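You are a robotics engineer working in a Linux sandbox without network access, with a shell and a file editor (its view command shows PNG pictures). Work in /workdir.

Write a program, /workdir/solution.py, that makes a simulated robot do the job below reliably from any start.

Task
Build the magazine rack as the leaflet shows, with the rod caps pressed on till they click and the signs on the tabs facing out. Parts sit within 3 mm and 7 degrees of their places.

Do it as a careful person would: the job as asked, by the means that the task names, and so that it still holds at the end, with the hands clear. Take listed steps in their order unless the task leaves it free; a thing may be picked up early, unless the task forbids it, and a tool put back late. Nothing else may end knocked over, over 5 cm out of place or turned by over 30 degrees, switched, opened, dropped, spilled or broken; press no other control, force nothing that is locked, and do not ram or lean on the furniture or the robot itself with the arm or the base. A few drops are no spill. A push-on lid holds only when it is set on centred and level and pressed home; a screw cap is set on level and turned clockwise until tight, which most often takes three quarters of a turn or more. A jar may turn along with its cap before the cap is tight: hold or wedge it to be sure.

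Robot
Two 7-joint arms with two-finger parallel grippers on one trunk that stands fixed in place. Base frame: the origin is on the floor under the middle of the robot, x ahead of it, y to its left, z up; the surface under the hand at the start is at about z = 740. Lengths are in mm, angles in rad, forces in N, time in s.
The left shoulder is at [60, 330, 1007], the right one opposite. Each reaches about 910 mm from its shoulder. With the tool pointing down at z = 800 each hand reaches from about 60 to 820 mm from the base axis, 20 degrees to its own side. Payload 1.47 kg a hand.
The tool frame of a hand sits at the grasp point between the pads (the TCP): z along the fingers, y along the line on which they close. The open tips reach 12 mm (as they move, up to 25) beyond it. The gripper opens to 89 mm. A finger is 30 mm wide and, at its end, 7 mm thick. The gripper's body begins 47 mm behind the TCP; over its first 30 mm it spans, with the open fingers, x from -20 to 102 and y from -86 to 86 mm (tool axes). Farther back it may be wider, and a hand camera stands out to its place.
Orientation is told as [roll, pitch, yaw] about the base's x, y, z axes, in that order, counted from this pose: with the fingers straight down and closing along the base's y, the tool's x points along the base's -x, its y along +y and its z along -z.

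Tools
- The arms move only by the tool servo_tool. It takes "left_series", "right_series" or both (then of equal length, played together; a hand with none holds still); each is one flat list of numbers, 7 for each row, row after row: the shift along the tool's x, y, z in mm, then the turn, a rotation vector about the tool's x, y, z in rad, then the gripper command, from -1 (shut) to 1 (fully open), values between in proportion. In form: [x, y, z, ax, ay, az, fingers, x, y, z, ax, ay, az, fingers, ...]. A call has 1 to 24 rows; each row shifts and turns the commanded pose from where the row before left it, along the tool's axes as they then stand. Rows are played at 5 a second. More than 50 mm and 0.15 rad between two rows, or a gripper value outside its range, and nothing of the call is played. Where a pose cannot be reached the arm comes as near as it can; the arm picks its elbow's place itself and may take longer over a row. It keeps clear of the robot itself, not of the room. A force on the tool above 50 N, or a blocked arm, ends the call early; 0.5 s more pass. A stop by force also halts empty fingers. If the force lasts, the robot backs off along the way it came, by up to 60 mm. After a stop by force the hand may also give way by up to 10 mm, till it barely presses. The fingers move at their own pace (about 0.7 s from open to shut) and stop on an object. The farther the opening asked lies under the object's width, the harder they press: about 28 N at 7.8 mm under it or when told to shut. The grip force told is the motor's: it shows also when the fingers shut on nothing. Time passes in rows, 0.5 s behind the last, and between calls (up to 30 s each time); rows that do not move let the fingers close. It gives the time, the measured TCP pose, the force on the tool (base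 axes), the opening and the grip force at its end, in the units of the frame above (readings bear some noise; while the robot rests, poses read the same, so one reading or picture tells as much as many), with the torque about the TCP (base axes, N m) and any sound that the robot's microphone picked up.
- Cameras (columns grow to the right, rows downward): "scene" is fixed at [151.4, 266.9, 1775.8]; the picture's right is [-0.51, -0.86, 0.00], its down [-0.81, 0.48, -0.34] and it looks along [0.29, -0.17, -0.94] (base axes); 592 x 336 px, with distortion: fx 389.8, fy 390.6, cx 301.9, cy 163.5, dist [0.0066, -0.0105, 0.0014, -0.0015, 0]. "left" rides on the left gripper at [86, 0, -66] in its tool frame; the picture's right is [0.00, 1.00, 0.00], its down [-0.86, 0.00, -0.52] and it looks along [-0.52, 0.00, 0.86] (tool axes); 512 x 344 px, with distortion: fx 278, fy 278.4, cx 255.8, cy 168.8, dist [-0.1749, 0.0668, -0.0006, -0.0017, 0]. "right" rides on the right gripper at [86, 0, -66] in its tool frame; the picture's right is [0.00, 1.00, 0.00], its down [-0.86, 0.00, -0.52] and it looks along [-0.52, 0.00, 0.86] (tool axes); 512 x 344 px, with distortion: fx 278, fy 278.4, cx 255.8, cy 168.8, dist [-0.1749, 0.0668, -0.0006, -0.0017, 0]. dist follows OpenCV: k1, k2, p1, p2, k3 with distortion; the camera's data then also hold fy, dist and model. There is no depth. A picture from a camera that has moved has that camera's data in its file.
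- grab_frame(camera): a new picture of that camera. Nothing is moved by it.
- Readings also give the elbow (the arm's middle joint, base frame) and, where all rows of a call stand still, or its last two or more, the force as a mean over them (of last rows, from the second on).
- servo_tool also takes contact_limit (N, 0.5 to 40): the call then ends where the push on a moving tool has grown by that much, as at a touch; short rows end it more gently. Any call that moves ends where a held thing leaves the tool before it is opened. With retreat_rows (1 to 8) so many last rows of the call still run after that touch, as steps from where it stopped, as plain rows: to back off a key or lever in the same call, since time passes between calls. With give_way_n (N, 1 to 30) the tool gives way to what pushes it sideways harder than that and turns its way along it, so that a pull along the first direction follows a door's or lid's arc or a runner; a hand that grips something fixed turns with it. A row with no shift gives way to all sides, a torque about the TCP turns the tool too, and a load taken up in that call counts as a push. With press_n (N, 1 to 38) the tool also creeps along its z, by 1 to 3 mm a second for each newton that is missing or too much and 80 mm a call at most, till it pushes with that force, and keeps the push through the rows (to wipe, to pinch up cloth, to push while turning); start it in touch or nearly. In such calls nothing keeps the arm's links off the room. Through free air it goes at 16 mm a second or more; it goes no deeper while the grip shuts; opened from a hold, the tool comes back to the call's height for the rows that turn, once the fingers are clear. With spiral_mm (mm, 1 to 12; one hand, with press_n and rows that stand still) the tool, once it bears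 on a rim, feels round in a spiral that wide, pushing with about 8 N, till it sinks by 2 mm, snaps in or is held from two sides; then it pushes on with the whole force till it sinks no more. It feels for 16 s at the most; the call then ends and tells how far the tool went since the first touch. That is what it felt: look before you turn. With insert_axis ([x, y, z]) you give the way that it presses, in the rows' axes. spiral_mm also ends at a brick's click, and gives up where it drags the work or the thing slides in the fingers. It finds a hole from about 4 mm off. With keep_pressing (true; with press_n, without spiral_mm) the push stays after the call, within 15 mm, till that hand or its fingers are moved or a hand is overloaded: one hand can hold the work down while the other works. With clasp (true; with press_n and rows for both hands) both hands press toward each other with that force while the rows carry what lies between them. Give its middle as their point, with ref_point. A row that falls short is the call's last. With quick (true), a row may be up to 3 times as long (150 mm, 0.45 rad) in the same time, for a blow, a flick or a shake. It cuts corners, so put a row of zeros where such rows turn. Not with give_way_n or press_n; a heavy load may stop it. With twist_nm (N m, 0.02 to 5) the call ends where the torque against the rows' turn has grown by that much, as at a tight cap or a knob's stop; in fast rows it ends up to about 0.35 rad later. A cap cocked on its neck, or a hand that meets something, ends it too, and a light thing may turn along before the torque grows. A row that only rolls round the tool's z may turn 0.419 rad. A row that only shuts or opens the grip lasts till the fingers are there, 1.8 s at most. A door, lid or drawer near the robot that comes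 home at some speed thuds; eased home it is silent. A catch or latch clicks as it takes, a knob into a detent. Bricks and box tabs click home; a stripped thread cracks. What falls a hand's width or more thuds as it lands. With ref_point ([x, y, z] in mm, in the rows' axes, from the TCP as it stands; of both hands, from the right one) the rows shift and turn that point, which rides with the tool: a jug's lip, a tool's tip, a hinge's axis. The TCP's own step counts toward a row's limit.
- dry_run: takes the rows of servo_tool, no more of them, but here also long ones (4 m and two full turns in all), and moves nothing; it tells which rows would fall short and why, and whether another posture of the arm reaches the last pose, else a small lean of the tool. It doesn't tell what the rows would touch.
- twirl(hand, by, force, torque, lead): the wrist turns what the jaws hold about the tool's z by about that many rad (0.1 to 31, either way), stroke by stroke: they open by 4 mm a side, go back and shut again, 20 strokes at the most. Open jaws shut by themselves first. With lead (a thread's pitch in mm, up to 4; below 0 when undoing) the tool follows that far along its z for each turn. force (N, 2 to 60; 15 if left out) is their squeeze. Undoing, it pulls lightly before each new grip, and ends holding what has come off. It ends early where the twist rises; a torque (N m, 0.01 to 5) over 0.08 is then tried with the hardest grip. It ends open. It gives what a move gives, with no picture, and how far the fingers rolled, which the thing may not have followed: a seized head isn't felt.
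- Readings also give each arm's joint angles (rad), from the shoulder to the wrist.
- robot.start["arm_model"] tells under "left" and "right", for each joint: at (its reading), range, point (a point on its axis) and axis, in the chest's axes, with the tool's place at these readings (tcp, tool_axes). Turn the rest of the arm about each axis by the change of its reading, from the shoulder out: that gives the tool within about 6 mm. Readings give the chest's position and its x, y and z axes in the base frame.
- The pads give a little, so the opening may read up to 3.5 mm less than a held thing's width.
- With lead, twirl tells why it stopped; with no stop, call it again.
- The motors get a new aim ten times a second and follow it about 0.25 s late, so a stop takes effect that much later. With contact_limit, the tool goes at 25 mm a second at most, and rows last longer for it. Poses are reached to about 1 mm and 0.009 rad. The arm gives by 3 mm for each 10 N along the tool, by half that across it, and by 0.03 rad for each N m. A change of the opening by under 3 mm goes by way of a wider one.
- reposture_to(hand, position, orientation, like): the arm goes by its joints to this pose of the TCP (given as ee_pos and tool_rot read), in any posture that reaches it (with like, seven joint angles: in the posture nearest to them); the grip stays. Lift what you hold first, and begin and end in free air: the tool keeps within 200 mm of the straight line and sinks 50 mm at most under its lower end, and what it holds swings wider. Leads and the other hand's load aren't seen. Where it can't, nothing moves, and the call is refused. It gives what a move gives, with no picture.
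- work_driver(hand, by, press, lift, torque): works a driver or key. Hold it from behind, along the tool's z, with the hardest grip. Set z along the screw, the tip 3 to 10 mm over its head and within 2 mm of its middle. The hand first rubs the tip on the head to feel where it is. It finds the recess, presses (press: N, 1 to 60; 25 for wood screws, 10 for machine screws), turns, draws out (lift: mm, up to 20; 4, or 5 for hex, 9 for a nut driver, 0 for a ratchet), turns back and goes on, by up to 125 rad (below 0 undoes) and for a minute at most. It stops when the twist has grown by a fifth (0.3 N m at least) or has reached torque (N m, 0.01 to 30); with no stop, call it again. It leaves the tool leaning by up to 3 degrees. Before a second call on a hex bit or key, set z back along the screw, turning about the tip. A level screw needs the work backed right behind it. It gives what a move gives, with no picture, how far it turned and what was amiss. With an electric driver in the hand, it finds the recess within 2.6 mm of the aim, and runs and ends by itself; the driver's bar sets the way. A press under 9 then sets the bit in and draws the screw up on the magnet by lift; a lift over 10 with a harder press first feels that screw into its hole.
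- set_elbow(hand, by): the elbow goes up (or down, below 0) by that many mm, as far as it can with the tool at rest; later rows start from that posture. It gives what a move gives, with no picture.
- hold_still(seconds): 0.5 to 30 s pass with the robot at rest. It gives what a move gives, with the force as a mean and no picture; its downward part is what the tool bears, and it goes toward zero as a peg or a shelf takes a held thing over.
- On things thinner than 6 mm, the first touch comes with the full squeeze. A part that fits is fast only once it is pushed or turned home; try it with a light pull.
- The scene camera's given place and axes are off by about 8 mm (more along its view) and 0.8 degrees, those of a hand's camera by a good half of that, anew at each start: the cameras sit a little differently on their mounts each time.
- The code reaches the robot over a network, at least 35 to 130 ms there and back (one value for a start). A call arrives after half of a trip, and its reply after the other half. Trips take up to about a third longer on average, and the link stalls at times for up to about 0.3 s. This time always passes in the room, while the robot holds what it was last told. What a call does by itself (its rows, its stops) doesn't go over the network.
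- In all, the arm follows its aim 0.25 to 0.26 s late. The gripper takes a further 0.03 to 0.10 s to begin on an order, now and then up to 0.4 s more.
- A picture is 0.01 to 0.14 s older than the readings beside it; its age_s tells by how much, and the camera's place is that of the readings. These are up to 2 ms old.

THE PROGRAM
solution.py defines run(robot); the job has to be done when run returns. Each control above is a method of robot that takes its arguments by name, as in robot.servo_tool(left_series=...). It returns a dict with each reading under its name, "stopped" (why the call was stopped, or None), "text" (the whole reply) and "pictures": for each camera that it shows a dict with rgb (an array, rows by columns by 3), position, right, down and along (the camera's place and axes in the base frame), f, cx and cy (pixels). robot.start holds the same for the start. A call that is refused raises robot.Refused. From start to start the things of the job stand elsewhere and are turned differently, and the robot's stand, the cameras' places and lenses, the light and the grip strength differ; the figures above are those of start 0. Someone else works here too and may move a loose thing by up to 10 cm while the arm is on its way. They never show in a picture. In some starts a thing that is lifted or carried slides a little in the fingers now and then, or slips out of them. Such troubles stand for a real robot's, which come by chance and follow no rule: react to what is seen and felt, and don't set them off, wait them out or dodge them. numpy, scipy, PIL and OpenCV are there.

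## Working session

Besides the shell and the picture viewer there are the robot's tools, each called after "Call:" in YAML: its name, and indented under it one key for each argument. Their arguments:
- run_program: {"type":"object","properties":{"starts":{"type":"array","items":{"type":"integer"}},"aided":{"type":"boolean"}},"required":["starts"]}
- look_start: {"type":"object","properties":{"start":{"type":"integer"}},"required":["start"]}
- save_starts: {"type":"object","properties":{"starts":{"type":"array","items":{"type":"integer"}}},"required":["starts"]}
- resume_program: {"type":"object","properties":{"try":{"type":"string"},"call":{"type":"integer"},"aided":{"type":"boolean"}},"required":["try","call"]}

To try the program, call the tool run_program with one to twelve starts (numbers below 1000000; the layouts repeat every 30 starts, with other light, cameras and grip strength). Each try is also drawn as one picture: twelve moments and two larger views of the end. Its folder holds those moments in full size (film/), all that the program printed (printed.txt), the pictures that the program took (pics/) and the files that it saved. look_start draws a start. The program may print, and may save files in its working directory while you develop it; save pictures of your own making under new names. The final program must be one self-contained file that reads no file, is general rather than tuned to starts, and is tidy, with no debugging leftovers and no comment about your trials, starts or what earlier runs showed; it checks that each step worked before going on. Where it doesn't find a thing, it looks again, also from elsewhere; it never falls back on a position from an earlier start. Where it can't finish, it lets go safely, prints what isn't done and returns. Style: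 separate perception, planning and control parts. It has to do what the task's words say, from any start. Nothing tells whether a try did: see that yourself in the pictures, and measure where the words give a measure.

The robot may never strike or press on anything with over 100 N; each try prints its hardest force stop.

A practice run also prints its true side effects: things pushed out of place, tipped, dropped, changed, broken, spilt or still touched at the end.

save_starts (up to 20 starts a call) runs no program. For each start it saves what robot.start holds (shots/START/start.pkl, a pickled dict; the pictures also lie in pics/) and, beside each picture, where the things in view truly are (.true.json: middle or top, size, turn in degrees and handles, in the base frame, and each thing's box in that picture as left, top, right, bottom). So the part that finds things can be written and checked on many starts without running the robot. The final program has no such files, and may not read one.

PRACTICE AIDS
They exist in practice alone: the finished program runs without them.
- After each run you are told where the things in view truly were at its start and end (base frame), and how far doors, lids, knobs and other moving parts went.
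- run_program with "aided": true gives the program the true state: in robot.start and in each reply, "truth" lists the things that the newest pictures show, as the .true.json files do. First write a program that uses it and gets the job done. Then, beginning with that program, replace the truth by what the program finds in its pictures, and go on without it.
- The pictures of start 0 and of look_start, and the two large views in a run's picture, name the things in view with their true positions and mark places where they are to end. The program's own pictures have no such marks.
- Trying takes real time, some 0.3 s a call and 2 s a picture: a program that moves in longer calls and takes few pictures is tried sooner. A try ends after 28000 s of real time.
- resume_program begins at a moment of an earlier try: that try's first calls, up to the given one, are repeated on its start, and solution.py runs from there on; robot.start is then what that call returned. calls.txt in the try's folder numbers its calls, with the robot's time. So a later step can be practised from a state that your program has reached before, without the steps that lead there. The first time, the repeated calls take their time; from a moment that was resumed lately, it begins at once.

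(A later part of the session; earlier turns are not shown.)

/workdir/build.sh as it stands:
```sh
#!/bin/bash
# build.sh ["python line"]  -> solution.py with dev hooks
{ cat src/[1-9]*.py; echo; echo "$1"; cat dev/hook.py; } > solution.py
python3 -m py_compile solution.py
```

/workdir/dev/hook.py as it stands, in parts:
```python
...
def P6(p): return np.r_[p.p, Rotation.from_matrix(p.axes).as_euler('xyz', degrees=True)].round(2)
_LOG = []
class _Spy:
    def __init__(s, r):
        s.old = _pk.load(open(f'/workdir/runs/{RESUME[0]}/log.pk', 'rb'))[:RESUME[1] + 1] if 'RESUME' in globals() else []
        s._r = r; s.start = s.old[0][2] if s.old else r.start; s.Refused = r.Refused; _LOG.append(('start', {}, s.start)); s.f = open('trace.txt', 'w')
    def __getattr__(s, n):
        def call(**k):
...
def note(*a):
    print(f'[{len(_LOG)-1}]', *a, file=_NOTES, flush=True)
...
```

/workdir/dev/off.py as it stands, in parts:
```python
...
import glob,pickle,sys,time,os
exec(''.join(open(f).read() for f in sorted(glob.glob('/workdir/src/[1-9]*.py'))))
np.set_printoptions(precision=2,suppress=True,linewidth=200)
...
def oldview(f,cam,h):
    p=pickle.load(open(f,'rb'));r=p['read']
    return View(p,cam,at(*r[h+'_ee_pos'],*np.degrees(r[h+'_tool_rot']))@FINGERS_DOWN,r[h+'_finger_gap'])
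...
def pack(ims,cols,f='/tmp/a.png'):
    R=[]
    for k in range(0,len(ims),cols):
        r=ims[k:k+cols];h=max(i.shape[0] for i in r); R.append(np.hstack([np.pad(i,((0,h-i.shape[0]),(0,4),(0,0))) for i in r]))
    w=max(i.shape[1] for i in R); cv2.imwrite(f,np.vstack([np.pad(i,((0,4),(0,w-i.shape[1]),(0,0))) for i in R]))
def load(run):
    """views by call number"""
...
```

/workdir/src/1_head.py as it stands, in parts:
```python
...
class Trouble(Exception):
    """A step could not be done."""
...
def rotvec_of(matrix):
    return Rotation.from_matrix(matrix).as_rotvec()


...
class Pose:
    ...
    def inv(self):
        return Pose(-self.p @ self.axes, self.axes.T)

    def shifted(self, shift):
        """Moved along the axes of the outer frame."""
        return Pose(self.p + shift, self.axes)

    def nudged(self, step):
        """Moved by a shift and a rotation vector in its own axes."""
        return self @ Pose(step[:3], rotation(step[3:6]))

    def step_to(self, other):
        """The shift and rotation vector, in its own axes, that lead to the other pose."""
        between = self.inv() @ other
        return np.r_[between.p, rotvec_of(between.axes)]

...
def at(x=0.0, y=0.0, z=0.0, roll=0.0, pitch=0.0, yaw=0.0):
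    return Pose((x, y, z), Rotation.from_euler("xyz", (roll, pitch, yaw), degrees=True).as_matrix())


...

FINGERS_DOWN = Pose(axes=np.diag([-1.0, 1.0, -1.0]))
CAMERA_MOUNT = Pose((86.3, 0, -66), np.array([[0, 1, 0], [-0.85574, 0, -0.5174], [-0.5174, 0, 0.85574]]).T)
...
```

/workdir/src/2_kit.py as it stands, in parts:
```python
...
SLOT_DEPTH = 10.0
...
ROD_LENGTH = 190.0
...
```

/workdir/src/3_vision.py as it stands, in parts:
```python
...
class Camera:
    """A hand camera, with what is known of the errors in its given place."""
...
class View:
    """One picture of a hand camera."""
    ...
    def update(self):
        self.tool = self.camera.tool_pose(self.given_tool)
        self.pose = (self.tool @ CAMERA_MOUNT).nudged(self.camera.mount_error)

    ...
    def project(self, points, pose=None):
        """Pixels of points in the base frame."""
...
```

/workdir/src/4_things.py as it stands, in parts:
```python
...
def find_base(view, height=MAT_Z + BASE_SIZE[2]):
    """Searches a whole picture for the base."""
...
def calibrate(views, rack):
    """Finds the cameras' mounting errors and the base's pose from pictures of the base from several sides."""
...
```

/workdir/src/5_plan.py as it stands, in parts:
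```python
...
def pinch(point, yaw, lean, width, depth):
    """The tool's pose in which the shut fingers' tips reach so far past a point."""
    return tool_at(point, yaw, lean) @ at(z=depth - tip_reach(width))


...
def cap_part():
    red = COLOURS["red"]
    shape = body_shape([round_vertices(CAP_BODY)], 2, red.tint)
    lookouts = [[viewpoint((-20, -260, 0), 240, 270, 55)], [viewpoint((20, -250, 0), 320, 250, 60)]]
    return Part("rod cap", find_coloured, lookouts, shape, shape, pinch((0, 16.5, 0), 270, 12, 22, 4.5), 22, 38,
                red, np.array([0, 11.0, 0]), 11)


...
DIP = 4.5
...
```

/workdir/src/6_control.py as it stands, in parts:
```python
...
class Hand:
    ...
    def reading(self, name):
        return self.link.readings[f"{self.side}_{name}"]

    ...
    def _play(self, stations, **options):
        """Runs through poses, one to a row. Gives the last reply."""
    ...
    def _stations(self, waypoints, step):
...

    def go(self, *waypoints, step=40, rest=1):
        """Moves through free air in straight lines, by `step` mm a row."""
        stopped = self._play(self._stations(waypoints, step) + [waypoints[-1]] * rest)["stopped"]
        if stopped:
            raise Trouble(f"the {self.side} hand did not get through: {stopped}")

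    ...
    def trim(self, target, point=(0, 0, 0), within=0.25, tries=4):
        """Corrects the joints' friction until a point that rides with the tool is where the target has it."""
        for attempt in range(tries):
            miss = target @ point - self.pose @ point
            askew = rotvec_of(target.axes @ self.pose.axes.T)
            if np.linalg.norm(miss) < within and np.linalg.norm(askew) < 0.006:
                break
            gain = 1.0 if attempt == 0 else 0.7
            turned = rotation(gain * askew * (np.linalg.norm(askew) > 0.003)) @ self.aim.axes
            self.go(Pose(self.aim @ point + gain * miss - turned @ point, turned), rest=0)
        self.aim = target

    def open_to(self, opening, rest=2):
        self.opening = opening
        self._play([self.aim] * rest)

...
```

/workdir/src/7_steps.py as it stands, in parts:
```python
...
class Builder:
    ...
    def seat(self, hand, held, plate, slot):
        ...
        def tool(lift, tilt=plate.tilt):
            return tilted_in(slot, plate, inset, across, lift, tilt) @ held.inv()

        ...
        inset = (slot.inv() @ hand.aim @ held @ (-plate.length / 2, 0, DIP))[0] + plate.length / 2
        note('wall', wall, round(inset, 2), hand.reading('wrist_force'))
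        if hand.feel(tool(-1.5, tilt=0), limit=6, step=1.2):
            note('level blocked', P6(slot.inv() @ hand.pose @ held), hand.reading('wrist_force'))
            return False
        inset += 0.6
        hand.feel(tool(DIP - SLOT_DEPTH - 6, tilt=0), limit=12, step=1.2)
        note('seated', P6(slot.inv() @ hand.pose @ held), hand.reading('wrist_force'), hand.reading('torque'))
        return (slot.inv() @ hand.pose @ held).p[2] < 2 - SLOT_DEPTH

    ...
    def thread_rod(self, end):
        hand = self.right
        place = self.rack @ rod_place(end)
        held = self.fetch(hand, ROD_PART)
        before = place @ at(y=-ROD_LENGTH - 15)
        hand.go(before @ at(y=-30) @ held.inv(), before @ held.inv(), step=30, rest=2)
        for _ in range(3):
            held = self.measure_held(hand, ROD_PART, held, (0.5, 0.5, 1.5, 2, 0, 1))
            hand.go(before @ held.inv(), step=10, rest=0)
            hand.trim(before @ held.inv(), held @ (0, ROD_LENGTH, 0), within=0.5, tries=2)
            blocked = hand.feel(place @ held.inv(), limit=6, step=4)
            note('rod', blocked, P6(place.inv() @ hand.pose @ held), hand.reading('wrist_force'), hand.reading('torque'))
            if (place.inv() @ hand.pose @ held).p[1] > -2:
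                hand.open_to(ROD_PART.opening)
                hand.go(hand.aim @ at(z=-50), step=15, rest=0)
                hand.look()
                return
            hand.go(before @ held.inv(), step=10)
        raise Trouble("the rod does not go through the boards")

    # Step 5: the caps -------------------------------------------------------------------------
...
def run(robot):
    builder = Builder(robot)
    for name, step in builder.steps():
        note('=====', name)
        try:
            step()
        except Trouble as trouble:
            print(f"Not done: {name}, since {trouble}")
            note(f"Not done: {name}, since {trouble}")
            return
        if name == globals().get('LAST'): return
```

View /workdir/runs/011_start3/film.png

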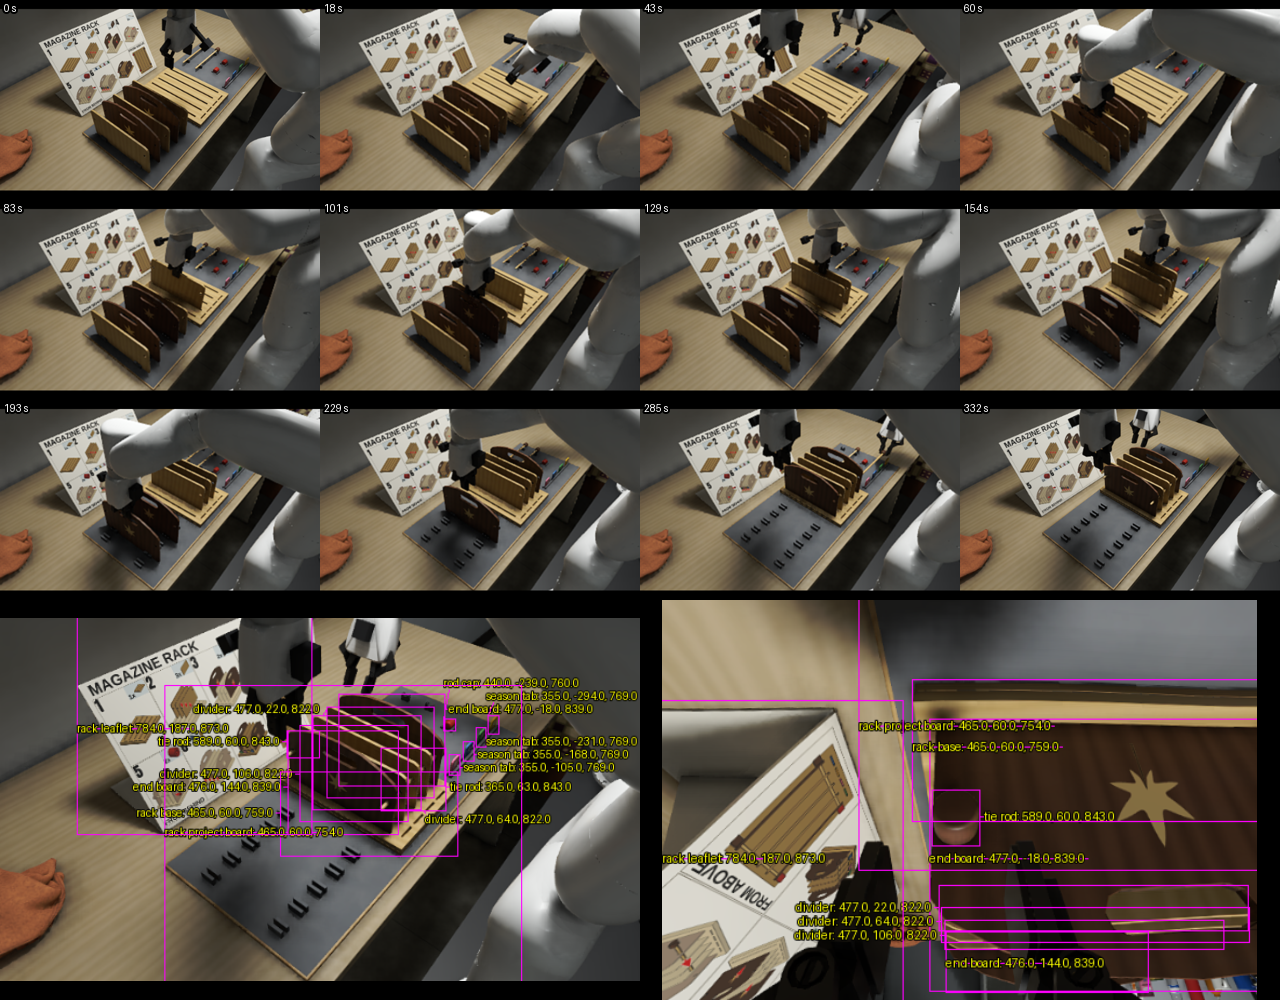

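```bash
cd /workdir; cat > /tmp/t.py <<'E'
exec(open('/workdir/dev/off.py').read())
log=pickle.load(open('runs/011_start3/log.pk','rb'))
def pose(r,h): return at(*r[h+'_ee_pos'],*np.degrees(r[h+'_tool_rot']))@FINGERS_DOWN
cmd={h:pose(log[0][2],h) for h in ('left','right')}
for i,(n,k,r) in enumerate(log):
    if n=='reposture_to': cmd[k['hand']]=at(*k['position'],*np.degrees(k['orientation']))@FINGERS_DOWN
    if n!='servo_tool': continue
    for h in cmd:
        if h+'_series' in k:
            st=[cmd[h]]
            for row in np.reshape(k[h+'_series'],(-1,7)): st.append(st[-1].nudged(row))
            c=st[-1]; m=pose(r,h)
            if r['stopped']:
                line=[a.nudged(a.step_to(b)*s) for a,b in zip(st,st[1:]) for s in np.linspace(0,1,21)]
                c=min(line,key=lambda p:np.linalg.norm(p.p-m.p))
            if (36<i<92 or i>192): print(i,h[0],len(st)-1,'move',(c.p-cmd[h].p).round(1),'err',(m.p-c.p).round(1),(1000*rotvec_of(m.axes@c.axes.T)).round(0),'STOP' if r['stopped'] else '',r[h+'_wrist_force'])
            cmd[h]=c
E
python3 /tmp/t.py
```

```text
37 l 1 move [ -0.3   0.  -25. ] err [0.3 0.5 0.4] [ 3.  0. -4.]  [-0.2, -0.3, -0.3]
38 l 6 move [ -0.1   0.1 -30. ] err [ 0.6 -0.1  0.6] [ 3.  0. -2.]  [0.1, 0.0, -0.3]
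39 l 1 move [ 0.5 -0.2 -1.5] err [ 0.4 -0.6  0.5] [ 2. -3. -2.]  [-0.5, 0.6, -0.8]
40 l 1 move [0.1 0.4 0.1] err [0.2 0.7 0.4] [ 0. -5. -2.]  [0.7, 0.1, -0.3]
41 l 2 move [0. 0. 0.] err [0.2 0.5 0.4] [-2. -5. -3.]  [-0.4, -0.4, 0.8]
42 l 3 move [ 0.   0.1 25. ] err [ 0.6 -0.4  0.5] [ 0. -5. -2.]  [-0.2, 0.6, -0.9]
43 l 4 move [  0.3   0.3 150.3] err [0.4 0.3 0.2] [ 0. -2. -2.]  [0.4, -0.3, -1.6]
44 l 8 move [  13.3 -174.9    0.2] err [-1.   0.   0.8] [ 0. -4. -1.]  [-0.4, -1.1, -1.9]
46 l 6 move [  -1.5  -42.3 -131.1] err [-0.1 -0.3  0.3] [ 0.  1. -3.]  [0.0, 0.7, -0.4]
47 l 3 move [ -1.6  -0.  -17.2] err [-0.1  0.4  1. ] [ 0. -2.  1.]  [-0.5, 1.0, -1.8]
48 l 1 move [ 0.  -0.9 -0.9] err [0.5 0.5 0.1] [-1. -1.  2.]  [0.0, 0.6, -1.2]
49 l 1 move [-0.4  0.2  0.6] err [0.8 0.2 0.5] [-1. -1.  4.]  [-1.4, -0.2, -1.0]
50 l 10 move [-0.  -0.  -1.4] err [ 0.4 -0.3 -0. ] [-1.  2.  3.] STOP [-0.1, 0.3, -0.7]
51 l 1 move [0.  0.  1.9] err [ 0.5 -0.1 -0.1] [-0. -2.  4.]  [-0.9, -0.5, -2.1]
52 l 1 move [-0.2  0.3  0.1] err [ 0.8 -0.5 -0.7] [-2. -3. -2.]  [-0.6, 0.3, -0.8]
53 l 1 move [-0.2  0.3  0.4] err [ 0.4  0.1 -0.1] [ 2. -0. -1.]  [-0.5, -0.6, -1.3]
54 l 10 move [-0.   0.  -2.8] err [ 0.3 -0.   0. ] [ 1.  1. -0.] STOP [0.7, -0.3, -0.1]
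55 l 1 move [ 0.  -0.   2.3] err [ 0.1 -0.1 -0.8] [ 1. -1. -1.]  [-0.4, -0.1, -1.5]
56 l 1 move [ 0.8 -0.6  0.6] err [ 0.3 -0.4 -0.1] [ 1. -1. -1.]  [-1.3, -0.6, -1.2]
57 l 1 move [-0.1  0.2 -0.5] err [ 0.5 -0.5  0.2] [ 1. -1. -1.]  [1.0, 0.6, -0.8]
58 l 10 move [-0.  0. -7.] err [ 0.4 -0.  -0.5] [ 1.  1. -1.]  [-0.2, 0.5, -0.6]
59 l 9 move [-6. -0.  0.] err [1.6 0.4 0.1] [-1. -6. -1.]  [3.0, -0.1, -0.7]
60 l 8 move [ 5.5  0.  -6.8] err [ 1.2  0.3 -0.7] [ 1. -8. -1.]  [2.4, -0.8, 0.8]
61 l 9 move [ 0.2  0.  -3.4] err [ 1.7 -0.   0.1] [ 1. -3. -0.] STOP [2.0, 0.6, 0.1]
62 l 4 move [0. 0. 0.] err [ 0.9 -0.1 -0. ] [ 1. -3. -0.]  [-0.2, -0.5, 0.2]
63 l 2 move [0. 0. 0.] err [ 1.  -0.1 -0. ] [ 1. -3. -0.]  [-0.8, -0.2, 0.3]
64 l 3 move [ 0.1 -0.  30. ] err [-0.4  0.2 -0.4] [ 1. -3. -0.]  [-0.5, -0.3, -1.1]
66 l 2 move [ 0.2 -0.1 60.2] err [ 0.9  1.2 -0.1] [ 1. -3.  2.]  [-0.7, 0.5, -1.0]
67 r 1 move [ 0. -0.  0.] err [-0.1  0.   0.2] [-3. -1. -4.]  [-0.3, 0.2, 0.2]
68 l 8 move [ -8.7 121.  -44.5] err [ 0.7  0.5 -0.5] [ 3.  0. -3.]  [0.5, 0.3, -0.1]
70 l 1 move [ -0.5   0.  -25. ] err [-0.2 -0.3 -0.6] [ 3.  2. -3.]  [0.7, 0.4, -1.0]
71 l 6 move [ -0.1   0.  -30. ] err [ 0.9 -0.1 -0.9] [ 3.  0. -3.]  [0.3, 0.9, 0.3]
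72 l 1 move [-0.8  0.1  0.7] err [ 1.1  0.5 -0.2] [-0. -1. -5.]  [-0.7, 0.7, 0.0]
73 l 1 move [-0.1 -0.4 -0.5] err [ 1.2 -0.7 -0.6] [-2. -3. -7.]  [0.0, 0.6, 0.0]
74 l 2 move [0. 0. 0.] err [ 0.3  0.3 -0.8] [ 1.  3. -2.]  [-0.4, 0.3, -0.2]
75 l 3 move [ 0.  0. 25.] err [ 0.7 -0.1  0.1] [1. 1. 0.]  [0.7, 0.3, -1.3]
76 l 4 move [  0.1   0.1 150.1] err [ 0.7  0.1 -1.1] [3. 2. 0.]  [-0.5, 0.6, -3.3]
77 l 5 move [ 11.1 -78.8  -0.3] err [ 0.5 -0.7 -0.9] [1. 1. 1.]  [0.0, 0.1, -1.9]
79 l 7 move [   0.5  -84.1 -130.9] err [ 1.6 -0.2  0.2] [ 1. -3.  1.]  [0.6, 0.0, -0.7]
80 l 3 move [ -1.6  -0.  -17.2] err [ 0.9  0.  -0.1] [ 1. -2.  3.]  [0.0, -0.5, -0.4]
81 l 1 move [-0.6  0.3 -0.4] err [ 1.5 -0.4 -0.6] [ 1. -3.  1.]  [0.2, 0.3, -0.8]
82 l 1 move [-0.5  0.1  0.3] err [ 1.3  0.6 -0.3] [ 1. -3.  1.]  [0.1, 0.3, -1.7]
83 l 10 move [-0.  -0.  -2.5] err [ 1.4  0.3 -0. ] [1. 3. 1.] STOP [0.6, -0.5, -0.2]
84 l 1 move [ 0.  -0.4  2. ] err [ 1.4 -0.6 -0.3] [ 1. -3. -1.]  [0.0, 1.1, -1.5]
85 l 1 move [0.  0.6 0.3] err [ 1.1  0.3 -0.5] [ 1. -3. -3.]  [1.1, 0.3, -0.4]
86 l 1 move [ 0.2 -0.8  0.1] err [ 1.6 -0.1  0.4] [ 1. -3. -3.]  [-0.3, 0.4, -0.5]
87 l 10 move [-0. -0. -7.] err [ 1.7 -0.2  0.2] [ 1. -3. -3.]  [0.5, 0.5, -0.7]
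88 l 9 move [-6. -0.  0.] err [ 2.3  0.2 -0.1] [ 1. -8. -3.]  [2.1, -0.7, -0.4]
89 l 8 move [ 5.5  0.  -6.8] err [ 2.5  0.6 -0.7] [ 1. -7. -1.]  [2.7, 0.3, -0.6]
90 l 9 move [ 0.2 -0.  -3.8] err [ 2.8 -0.5  0.2] [ 3. -1. -1.] STOP [0.9, 0.4, 1.2]
91 l 4 move [0. 0. 0.] err [ 1.6 -0.1  0.5] [ 3. -1. -1.]  [0.0, -0.5, 0.7]
194 r 11 move [  50.6 -100.7  -86.7] err [-0.8 -1.   0.5] [-1. -4. -3.]  [-0.4, -0.3, 0.8]
196 r 1 move [ -0.3   0.2 -25.3] err [-0.8 -1.2 -0.2] [-1. -2. -0.]  [0.1, -0.2, 0.5]
197 r 7 move [ -0.1  -0.  -30. ] err [-0.5 -1.1  0.8] [-1. -2. -0.]  [0.6, 0.1, -0.4]
198 r 1 move [ 0.7  1.2 -0.8] err [-0.7 -1.   0.8] [-3. -4. -0.]  [0.5, 0.8, 0.7]
199 r 2 move [0. 0. 0.] err [-1.  -0.7  0.6] [-3. -2. -8.]  [-0.3, 0.5, 0.8]
200 r 3 move [ 0.1  0.  25. ] err [-0.5 -1.2  1.3] [-3. -2. -8.]  [0.1, -0.1, 0.1]
201 r 11 move [-220.8   58.4   52.5] err [-0.9  0.2  0.4] [-1. -0. -5.]  [-0.5, 0.5, 0.7]
203 r 1 move [ 0.4  0.6 -1.2] err [0.2 0.3 0.3] [-7. -2. -7.]  [-0.7, 0.6, 0.1]
204 r 1 move [-0.8 -1.1  0.1] err [-0.8 -0.1 -0.1] [-1. -2. -4.]  [-0.5, -0.4, 0.6]
205 r 1 move [0.6 0.3 0.3] err [-0.3  0.6 -0.5] [ 3. -2. -2.]  [0.3, 0.1, 0.2]
206 r 24 move [-0.6 94.6  0.2] err [0.6 0.7 0. ] [ 3. -2. -2.]  [0.5, 0.3, 0.2]
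207 r 24 move [-0.6 94.6  0.2] err [ 1.   1.6 -0.7] [ 3. -2. -2.]  [0.4, 0.0, 0.1]
208 r 4 move [-0.1 15.8  0. ] err [ 1.1  2.2 -0.9] [ 3. -2. -2.]  [-0.3, -0.4, -0.5]
209 r 2 move [0. 0. 0.] err [ 1.2  2.4 -0.8] [-2.  4. -3.]  [1.0, -0.2, -0.6]
210 r 4 move [  0.2 -21.3  45.2] err [ 1.5  1.  -1.1] [-2.  1. -3.]  [0.2, 0.6, -0.5]
212 r 12 move [ 151.7 -242.6  -67. ] err [-0.4  0.8  0.8] [-0. -0. -4.]  [0.1, 0.3, -0.1]
214 r 1 move [ -0.    1.  -25.2] err [0.7 1.6 1.5] [ 2. -2. -2.]  [0.5, 0.1, -0.5]
215 r 6 move [ -0.1   0.1 -30. ] err [-0.8  2.2 -0. ] [ 2. -0. -3.]  [-0.8, -0.4, 0.6]
216 r 1 move [ 0.2 -3.2  0.5] err [-1.   2.1  0.8] [-1. -5. -8.]  [0.7, -1.1, 0.2]
217 r 1 move [ 0.1  0.1 -0.6] err [0.6 1.4 0. ] [-3.  2. -6.]  [0.3, -0.5, 0.3]
218 r 2 move [0. 0. 0.] err [-0.3  1.9  0.2] [-3.  2. -6.]  [-1.4, -0.4, 0.4]
219 r 3 move [ 0.1 -0.  25. ] err [0.2 1.6 0.3] [-3.  2. -6.]  [-0.1, -0.4, -0.1]
220 r 7 move [74.1 58.2 51.9] err [ 0.4  1.5 -0.1] [-1. -1. -5.]  [0.0, -0.5, 0.5]
222 r 1 move [ 0.1  0.8 -0.9] err [0.5 1.8 0.8] [-7. -1. -1.]  [0.2, -0.1, -0.4]
223 r 1 move [-1.4 -0.2  0. ] err [0.7 1.3 0.7] [-1.  0. -5.]  [-0.6, 0.0, 1.1]
224 r 1 move [-0.1  0.4  0.1] err [0.6 0.9 0.3] [ 3.  1. -8.]  [0.2, 0.1, -0.8]
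225 r 24 move [-0.4 94.6  0.2] err [1.2 3.1 0.4] [-2. -4. -6.]  [-0.4, 0.7, -0.1]
226 r 24 move [-0.4 94.6  0.2] err [ 2.   2.9 -0. ] [-2. -5. -3.]  [-0.8, -0.2, 0.6]
227 r 4 move [-0.1 15.8  0. ] err [ 1.6  2.6 -0.2] [-4. -3. -3.]  [-3.6, -1.8, 2.9]
228 r 2 move [0. 0. 0.] err [ 1.4  2.3 -0.1] [-4. -4. -6.]  [-0.3, -0.4, 0.7]
229 r 4 move [  0.2 -21.4  45.2] err [ 2.2  2.4 -0.1] [-4. -4. -6.]  [1.3, -1.1, 0.2]
```

```bash
cd /workdir; ./build.sh "RESUME=('011_start3',230)"
```

```text
(no output)
```

Call:
resume_program:
  try: "011_start3"
  call: 230

```text
start 3: the program ran to its end; ended at 392 s after 46 calls; force stops 0; side effects: none; picture: runs/012_start3/film.png
truly, at the start (base frame, mm): end board middle [465.0, 367.0, 829.0], turned -90.0 degrees; divider middle [465.0, 415.0, 811.0], turned -90.0 degrees; divider middle [465.0, 319.0, 811.0], turned -90.0 degrees; divider middle [465.0, 223.0, 811.0], turned -90.0 degrees; end board middle [465.0, 271.0, 829.0], turned -90.0 degrees; tie rod middle [516.0, -205.0, 767.0], turned 0.0 degrees; tie rod middle [586.0, -205.0, 767.0], turned 0.0 degrees; season tab middle [355.0, -231.0, 769.0], turned -90.0 degrees; season tab middle [355.0, -105.0, 769.0], turned -90.0 degrees; season tab middle [355.0, -294.0, 769.0], turned -90.0 degrees; season tab middle [355.0, -168.0, 769.0], turned -90.0 degrees; rod cap middle [440.0, -159.0, 760.0], turned -90.0 degrees; rod cap middle [440.0, -239.0, 760.0], turned -90.0 degrees; rack base middle [465.0, 60.0, 759.0], turned -90.0 degrees; rack project board middle [465.0, 60.0, 754.0], turned -90.0 degrees; rack leaflet middle [784.0, 187.0, 873.0], turned -93.0 degrees
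truly, at the end (base frame, mm): end board middle [477.0, -18.0, 839.0], turned -90.0 degrees; divider middle [477.0, 22.0, 822.0], turned -90.0 degrees; divider middle [477.0, 106.0, 822.0], turned -90.0 degrees; divider middle [477.0, 64.0, 822.0], turned -90.0 degrees; end board middle [476.0, 144.0, 839.0], turned -90.0 degrees; tie rod middle [589.0, 60.0, 843.0], turned 0.0 degrees; tie rod middle [365.0, 63.0, 843.0], turned 0.0 degrees; season tab middle [355.0, -231.0, 769.0], turned -90.0 degrees; season tab middle [355.0, -105.0, 769.0], turned -90.0 degrees; season tab middle [355.0, -294.0, 769.0], turned -90.0 degrees; season tab middle [355.0, -168.0, 769.0], turned -90.0 degrees; rod cap middle [440.0, -159.0, 760.0], turned -95.0 degrees; rod cap middle [440.0, -239.0, 760.0], turned -91.0 degrees; rack base middle [465.0, 60.0, 759.0], turned -90.0 degrees; rack project board middle [465.0, 60.0, 754.0], turned -90.0 degrees
Not done: near cap, since the rod cap could not be taken
```

```bash
cd /workdir; d=$(ls -d runs/* | tail -1); echo $d; sed -n '/near cap/,$p' $d/notes.txt | cut -c1-200; tail -5 $d/printed.txt
```

```text
runs/012_start3
[230] ===== near cap
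[235] cand [ 439.54 -170.65  759.78    0.6    -0.     -0.69] 1.0
[235] cand [ 439.74 -251.33  759.67    0.24   -0.01    0.15] 1.0
[237] close rod cap [ -25.16 -231.15   -8.64    0.62   -0.     -0.08] 1.0
[242] gap 31.0
[247] cand [ 439.63 -170.6   759.79    0.6    -0.     -0.34] 1.0
[247] cand [ 439.78 -251.34  759.7     0.1    -0.01    0.36] 1.0
[249] close rod cap [ -25.12 -230.72   -8.66    0.61   -0.      0.08] 0.9
[252] gap 30.9
[257] cand [ 440.01 -170.64  759.84    0.6    -0.01    0.83] 0.95
[257] cand [ 439.76 -251.85  759.63    0.18   -0.01    0.33] 1.0
[259] close rod cap [ -25.26 -310.92   -8.84    0.19    0.      0.08] 0.9666666666666667
[262] gap 30.9
[267] cand [ 439.53 -170.61  759.82    0.74   -0.01    0.13] 1.0
[267] cand [ 439.52 -251.51  759.66    0.19   -0.01    0.06] 1.0
[269] close rod cap [ -25.28 -230.99   -8.69    0.75    0.     -0.24] 0.9166666666666666
[274] gap 30.5
[276] Not done: near cap, since the rod cap could not be taken
Not done: near cap, since the rod cap could not be taken
```

```bash
cd /workdir; grep -E "^(23[7-9]|24[0-3]) " runs/012_start3/trace.txt | cut -c1-200; cat > /tmp/t.py <<'E'
exec(open('/workdir/dev/off.py').read())
log,V=load('012_start3')
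cv=[V[i] for i in V if i<=26]
rack=calibrate(cv,find_base(cv[0]).pose).pose
for v in V.values(): v.update()
L,R=Camera(),Camera(); D='/workdir/runs/007_start3/'
W={n:oldview(D+n+'.pkl',L if n[0]=='L' else R,'left' if n[0]=='L' else 'right') for n in 'L0 L1 L2 L4 L5 L7 L8 R0 R1 R2 R3 R4 Rp0 Rp1 Rp2 Rp3 Lb0 Lb1'.split()}
cv=[v for n,v in W.items() if len(n)==2]; calibrate(cv,find_base(cv[0]).pose)
for v in W.values(): v.update()
ims=[]
for v,cy in ((V[237],-219),(V[259],-299),(W['Rp3'],-219),(W['Rp0'],-219)):
    c=np.array([440,60+cy,749.]); p=v.project(c+[0,0,8]); d=np.linalg.norm(v.pose.p-c); w=int(278*28/d)
    x0,y0=int(p[0])-w,int(p[1])-w; s=480/(2*w)
    im=(255*(np.clip(v.rgb,0,255)/160).clip(0,1)**.6).astype(np.uint8)[...,::-1]
    M=np.float32([[s,0,-x0*s],[0,s,-y0*s]]); im=cv2.warpAffine(im,M,(480,480),flags=cv2.INTER_CUBIC)
    for sx in (-1,1):
      for sy in (-1,1):
        for z in (0,2,4,6,8):
            u=(v.project(c+[15.5*sx,11*sy,z])-[x0,y0])*s; cv2.circle(im,(int(u[0]),int(u[1])),1,(0,255,0),-1)
    ims.append(im)
pack(ims,2)
E
python3 /tmp/t.py
```

```text
237 grab_ {'camera': 'left'}
238 servo  t347.5 l n1 [440.0, -150.7, 808.2] [ -0.2 -11.3 -90.3] F[-0.7, -0.3, 0.8] T[0.01, 0.03, -0.02] g38.1 e1220
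239 servo {'contact_limit': 5} t349.4 l n6 [439.9, -150.0, 778.0] [ -0.2 -11.3 -90.3] F[-0.6, 0.4, -0.4] T[-0.02, 0.01, -0.02] g38.1 e1210
240 servo  t350.2 l n1 [440.2, -150.9, 779.4] [  0.2 -11.7 -89.8] F[-0.4, -0.3, 0.3] T[0.01, -0.01, 0.03] g38.1 e1212
241 servo  t351.2 l n1 [439.7, -150.7, 778.6] [ -0.1 -11.3 -89.7] F[-0.2, 0.2, 0.5] T[0.02, 0.04, 0.0] g38.1 e1209
242 servo  t352.5 l n2 [439.9, -150.6, 778.6] [ -0.1 -11.3 -90.2] F[0.5, 0.3, -0.3] T[-0.01, -0.25, 0.09] g31.0 e1206
243 servo  t353.9 l n2 [439.3, -151.0, 778.5] [ -0.1 -11.3 -90.2] F[-0.2, -0.2, -0.5] T[-0.03, 0.02, -0.02] g37.5 e1206
```

View /tmp/a.png

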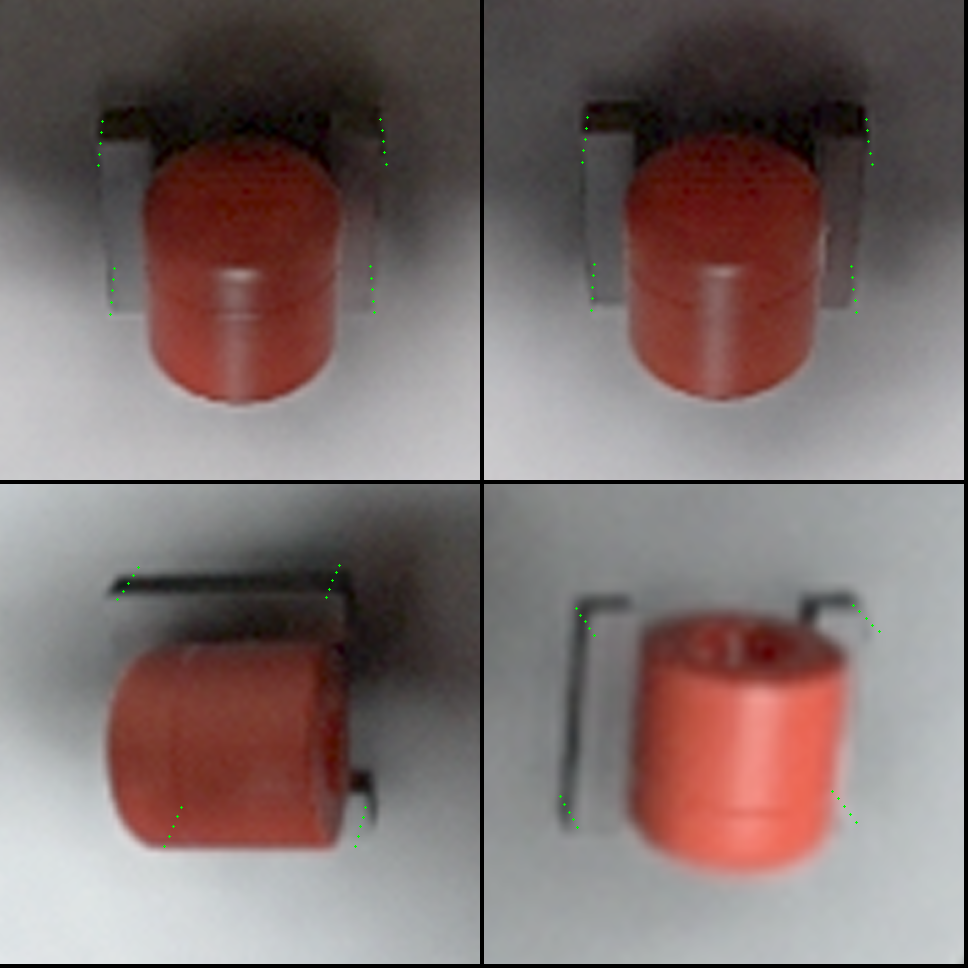

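```bash
cd /workdir; python3 - <<'E'
p='/workdir/src/'
s=open(p+'6_control.py').read()
a=s.index("    def go(self"); b=s.index("    def open_to(")
s=s[:a]+'''    def go(self, *waypoints, step=40, rest=0):
        """Moves through free air in straight lines, by `step` mm a row.

        The tool scatters about its commanded pose, so each arrival corrects only a share of what it is off.
        """
        stopped = self._play(self._stations(waypoints, step) + [waypoints[-1]] * rest)["stopped"]
        if stopped:
            raise Trouble(f"the {self.side} hand did not get through: {stopped}")
        self.aim = self.aim.nudged(0.35 * self.aim.step_to(self.pose))

    def close_in(self, target, way, distances):
        """Goes to a pose in stages, from a direction, to arrive more exactly."""
        for distance in (*distances, 0):
            self.go(target.shifted(distance * np.asarray(way)), step=20)

    def feel(self, *waypoints, limit, step):
        """Moves until the push on the hand has grown by the limit. Tells whether it met something."""
        return bool(self._play(self._stations(waypoints, step), contact_limit=limit)["stopped"])

'''+s[b:]
open(p+'6_control.py','w').write(s)
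s=open(p+'7_steps.py').read().replace(", rest=0)",")")
s=s.replace('''        hand.go(grasp.shifted((0, 0, 30)))
        if not hand.feel(grasp, limit=5, step=5):
            hand.trim(grasp, within=0.5, tries=2)
            hand.open_to(0)
''','''        hand.close_in(grasp.shifted(26 * UP), UP, (12,))
        touched = hand.feel(grasp.shifted(5 * UP), limit=5, step=5) or hand.feel(grasp, limit=4, step=1.5)
        note('grip', touched, P6(grasp.inv() @ hand.pose))
        if hand.pose.p[2] - grasp.p[2] < 3:
            if touched:
                hand.go(hand.aim.shifted(0.8 * UP))
            hand.open_to(0)
''')
s=s.replace('''            hand.go(tool(DIP + 2.5), step=8)
            hand.trim(tool(DIP + 2.5), corner, tries=2)
''','''            hand.close_in(tool(DIP + 2.5), UP, () if misses else (8, 4))
''')
s=s.replace("< 2 - SLOT_DEPTH","< 2.7 - SLOT_DEPTH")
s=s.replace('''            hand.go(before @ held.inv(), step=10)
            hand.trim(before @ held.inv(), held @ (0, ROD_LENGTH, 0), within=0.5, tries=2)
''','''            hand.close_in(before @ at(y=10) @ held.inv(), -place.axes[:, 1], (10, 5))
''')
s=s.replace('''        hand.go(before @ held.inv(), step=10)
        hand.trim(before @ held.inv(), held.p, within=0.4, tries=2)
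''','''        hand.close_in(before @ at(y=-10) @ held.inv(), place.axes[:, 1], (10, 5))
''')
s=s.replace('''    for name, step in builder.steps():
''','''    for name, step in dev_steps(builder):
''')
open(p+'7_steps.py','w').write(s)
s=open(p+'1_head.py').read().replace("FINGERS_DOWN = Pose","UP = np.array([0, 0, 1.0])\nFINGERS_DOWN = Pose"); open(p+'1_head.py','w').write(s)
s=open(p+'5_plan.py').read().replace("pinch((0, 16.5, 0), 270, 12, 22, 4.5), 22, 38,","pinch((0, 16.5, 0), 270, 8, 22, 5.5), 22, 28,"); open(p+'5_plan.py','w').write(s)
s=open('/workdir/dev/hook.py').read()
s=s.replace('''        s.old = _pk.load(open(f'/workdir/runs/{RESUME[0]}/log.pk', 'rb'))[:RESUME[1] + 1] if 'RESUME' in globals() else []
        s._r = r; s.start = s.old[0][2] if s.old else r.start; s.Refused = r.Refused; _LOG.append(('start', {}, s.start)); s.f = open('trace.txt', 'w')
''','''        s.old = []; s._r = r; s.start = r.start; s.Refused = r.Refused; s.f = open('trace.txt', 'w')
        if 'FROM' in globals():
            _LOG.extend(_pk.load(open(f'/workdir/runs/{FROM[0]}/log.pk', 'rb'))[:FROM[1] + 1]); s.start = {}
            for o in _LOG:
                if not isinstance(o[2], str): s.start.update(o[2])
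        else: _LOG.append(('start', {}, s.start))
''')
s+='''def dev_steps(b):
    steps = b.steps()
    if 'FROM' not in globals(): return steps
    rd = {}; V = []
    for n, k, r in _LOG:
        if isinstance(r, str): continue
        rd.update(r)
        if n == 'grab_frame' and len(V) < 10:
            h = k['camera']; V.append(View(r['pictures'][h], getattr(b, h).camera, at(*rd[h+'_ee_pos'], *np.degrees(rd[h+'_tool_rot'])) @ FINGERS_DOWN, rd[h+'_finger_gap']))
    b.rack = calibrate(V, find_base(V[0]).pose).pose
    for h in (b.left, b.right): h.opening = 0 if h.reading('finger_force') > 10 else h.gap
    if 'EXTRA' in globals(): return [('extra', lambda: EXTRA(b))]
    return steps[[n for n, _ in steps].index(FROM[2]):]
'''
open('/workdir/dev/hook.py','w').write(s)
E
grep -n trim src/*.py; ./build.sh "FROM=('011_start3',230,'near cap')"
```

```text
(no output)
```

Call:
resume_program:
  try: "011_start3"
  call: 230

```text
start 3: the program ran to its end; ended at 416 s after 57 calls; force stops 1, the hardest at 50 N; side effects: rack end2 is still touched; rack cap1 is still touched; picture: runs/013_start3/film.png
truly, at the start (base frame, mm): end board middle [465.0, 367.0, 829.0], turned -90.0 degrees; divider middle [465.0, 415.0, 811.0], turned -90.0 degrees; divider middle [465.0, 319.0, 811.0], turned -90.0 degrees; divider middle [465.0, 223.0, 811.0], turned -90.0 degrees; end board middle [465.0, 271.0, 829.0], turned -90.0 degrees; tie rod middle [516.0, -205.0, 767.0], turned 0.0 degrees; tie rod middle [586.0, -205.0, 767.0], turned 0.0 degrees; season tab middle [355.0, -231.0, 769.0], turned -90.0 degrees; season tab middle [355.0, -105.0, 769.0], turned -90.0 degrees; season tab middle [355.0, -294.0, 769.0], turned -90.0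 degrees; season tab middle [355.0, -168.0, 769.0], turned -90.0 degrees; rod cap middle [440.0, -159.0, 760.0], turned -90.0 degrees; rod cap middle [440.0, -239.0, 760.0], turned -90.0 degrees; rack base middle [465.0, 60.0, 759.0], turned -90.0 degrees; rack project board middle [465.0, 60.0, 754.0], turned -90.0 degrees; rack leaflet middle [784.0, 187.0, 873.0], turned -93.0 degrees
truly, at the end (base frame, mm): end board middle [565.0, -386.0, 839.0], turned -75.0 degrees; divider middle [555.0, -346.0, 821.0], turned -75.0 degrees; divider middle [533.0, -265.0, 821.0], turned -75.0 degrees; divider middle [544.0, -305.0, 821.0], turned -75.0 degrees; end board middle [524.0, -232.0, 840.0], turned -75.0 degrees; tie rod middle [654.0, -285.0, 844.0], turned 12.0 degrees; tie rod middle [436.0, -337.0, 844.0], turned 16.0 degrees; rod cap middle [409.0, -238.0, 845.0], turned 16.0 degrees; rack project board middle [523.0, -284.0, 754.0], turned -81.0 degrees; rack base middle [532.0, -309.0, 759.0], turned -75.0 degrees
Not done: far cap, since the left hand did not get through: stopped in row 15 (left hand): the force on the tool passed its limit at 50 N (the readings are from after the stop); the commanded pose is now the measured one
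```

```bash
cd /workdir; d=$(ls -d runs/* | tail -1); echo $d; cut -c1-200 $d/notes.txt; tail -5 $d/printed.txt; grep -i -E "click|sound|heard" $d/trace.txt | cut -c1-300
```

```text
runs/013_start3
[230] ===== near cap
[235] cand [ 439.64 -170.85  759.78    0.52   -0.     -0.12] 0.97
[235] cand [ 439.61 -251.66  759.65    0.2    -0.01    0.23] 1.0
[237] close rod cap [ -25.34 -311.29   -8.86    0.21    0.     -0.7 ] 0.9193548387096774
[241] grip True [-0.74  0.55 -3.42  0.22 -0.16 -0.08]
[245] cand [ 439.68 -170.91  759.74    0.42   -0.01    0.  ] 1.0
[245] cand [ 439.74 -251.64  759.68    0.13   -0.01    0.25] 1.0
[247] close rod cap [ -25.48 -231.24   -8.71    0.44    0.01   -0.79] 0.7580645161290323
[251] grip True [-0.55  0.3  -2.94 -0.11  0.07  0.05]
[253] gap 22.0
[260] backer gap 21.5
[261] held [ 0.23  0.89  0.86 -0.17  0.    0.43] 0.7931034482758621
[265] cap 14 [-0.22 13.82  0.26 -0.14  0.23 -0.28] [-0.4, 0.1, 0.5] [0.4, -0.3, -0.3] [-0.75  0.71  0.34] False
[266] cap 11 [-0.02 10.62  0.36 -0.14  0.23 -0.28] [0.2, -0.5, -0.5] [-0.1, -0.1, -0.2] [-0.85  0.71  0.34] False
[267] cap 8 [-0.1   7.84  0.06  0.2  -0.17  0.29] [-0.5, 1.4, 0.5] [1.1, -1.7, 0.3] [-0.85  0.31  0.24] False
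[268] cap 6 [ 0.37  6.32  0.27  0.15 -0.17  0.18] [0.0, 2.0, 0.9] [-1.1, -3.6, -0.4] [-0.55 -0.19  0.24] False
[269] cap 4 [ 0.53  5.   -0.01  0.09  0.   -0.07] [0.4, 5.0, 0.6] [0.4, -5.0, 0.1] [-0.5  -1.45  0.14] False
[270] cap 2 [0.01 3.92 0.17 0.15 0.12 0.03] [1.0, 8.1, 0.6] [-0.8, -7.4, 1.0] [-0.3  -2.45  0.24] False
[271] cap 0 [0.45 2.67 0.04 0.26 0.12 0.14] [0.2, 10.7, 0.7] [-0.3, -11.9, 1.0] [ 0.08 -3.98 -0.11] False
[272] cap -2 [-0.02  0.85  0.17  0.49  0.11  0.26] [0.9, 14.9, 1.7] [-0.4, -13.9, 2.7] [ 0.1  -5.59 -0.24] False
[273] cap -4 [ 0.15 -1.08 -0.23  0.15 -0.05  0.28] [0.7, 16.1, 1.5] [-0.6, -16.5, 0.7] [ 0.68 -6.98 -0.01] False
[274] cap -6 [ 0.26 -3.88 -0.03  0.15  0.    0.39] [1.2, 17.2, 2.6] [-1.7, -16.4, 2.5] [ 0.71 -7.18 -0.11] False
[275] cap -8 [ 0.12 -4.83 -0.16  0.26  0.12  0.37] [-0.5, 20.1, 2.4] [-1.2, -18.8, 1.3] [ 0.66 -7.89 -0.04] False
[276] cap -10 [-0.09 -6.92  0.01  0.03  0.12  0.03] [0.1, 22.3, 3.1] [-0.8, -19.0, 1.0] [ 0.56 -7.79 -0.14] False
[277] cap -12 [ 0.24 -8.28 -0.33  0.15  0.    0.33] [2.7, 27.1, 3.7] [-0.3, -20.0, 2.4] [ 0.56 -8.42 -0.29] False
[284] ===== far cap
[287] Not done: far cap, since the left hand did not get through: stopped in row 15 (left hand): the force on the tool passed its limit at 50 N (the readings are from after the stop); the commanded po
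Not done: far cap, since the left hand did not get through: stopped in row 15 (left hand): the force on the tool passed its limit at 50 N (the readings are from after the stop); the commanded pose is now the measured one
268 servo  t388.1 l n4 [365.0, 172.3, 865.1] [  0.3  -7.6 -90.3] F[0.0, 2.0, 0.9] T[0.03, 0.02, -0.03] g22.0 e1301 heard: snap
```

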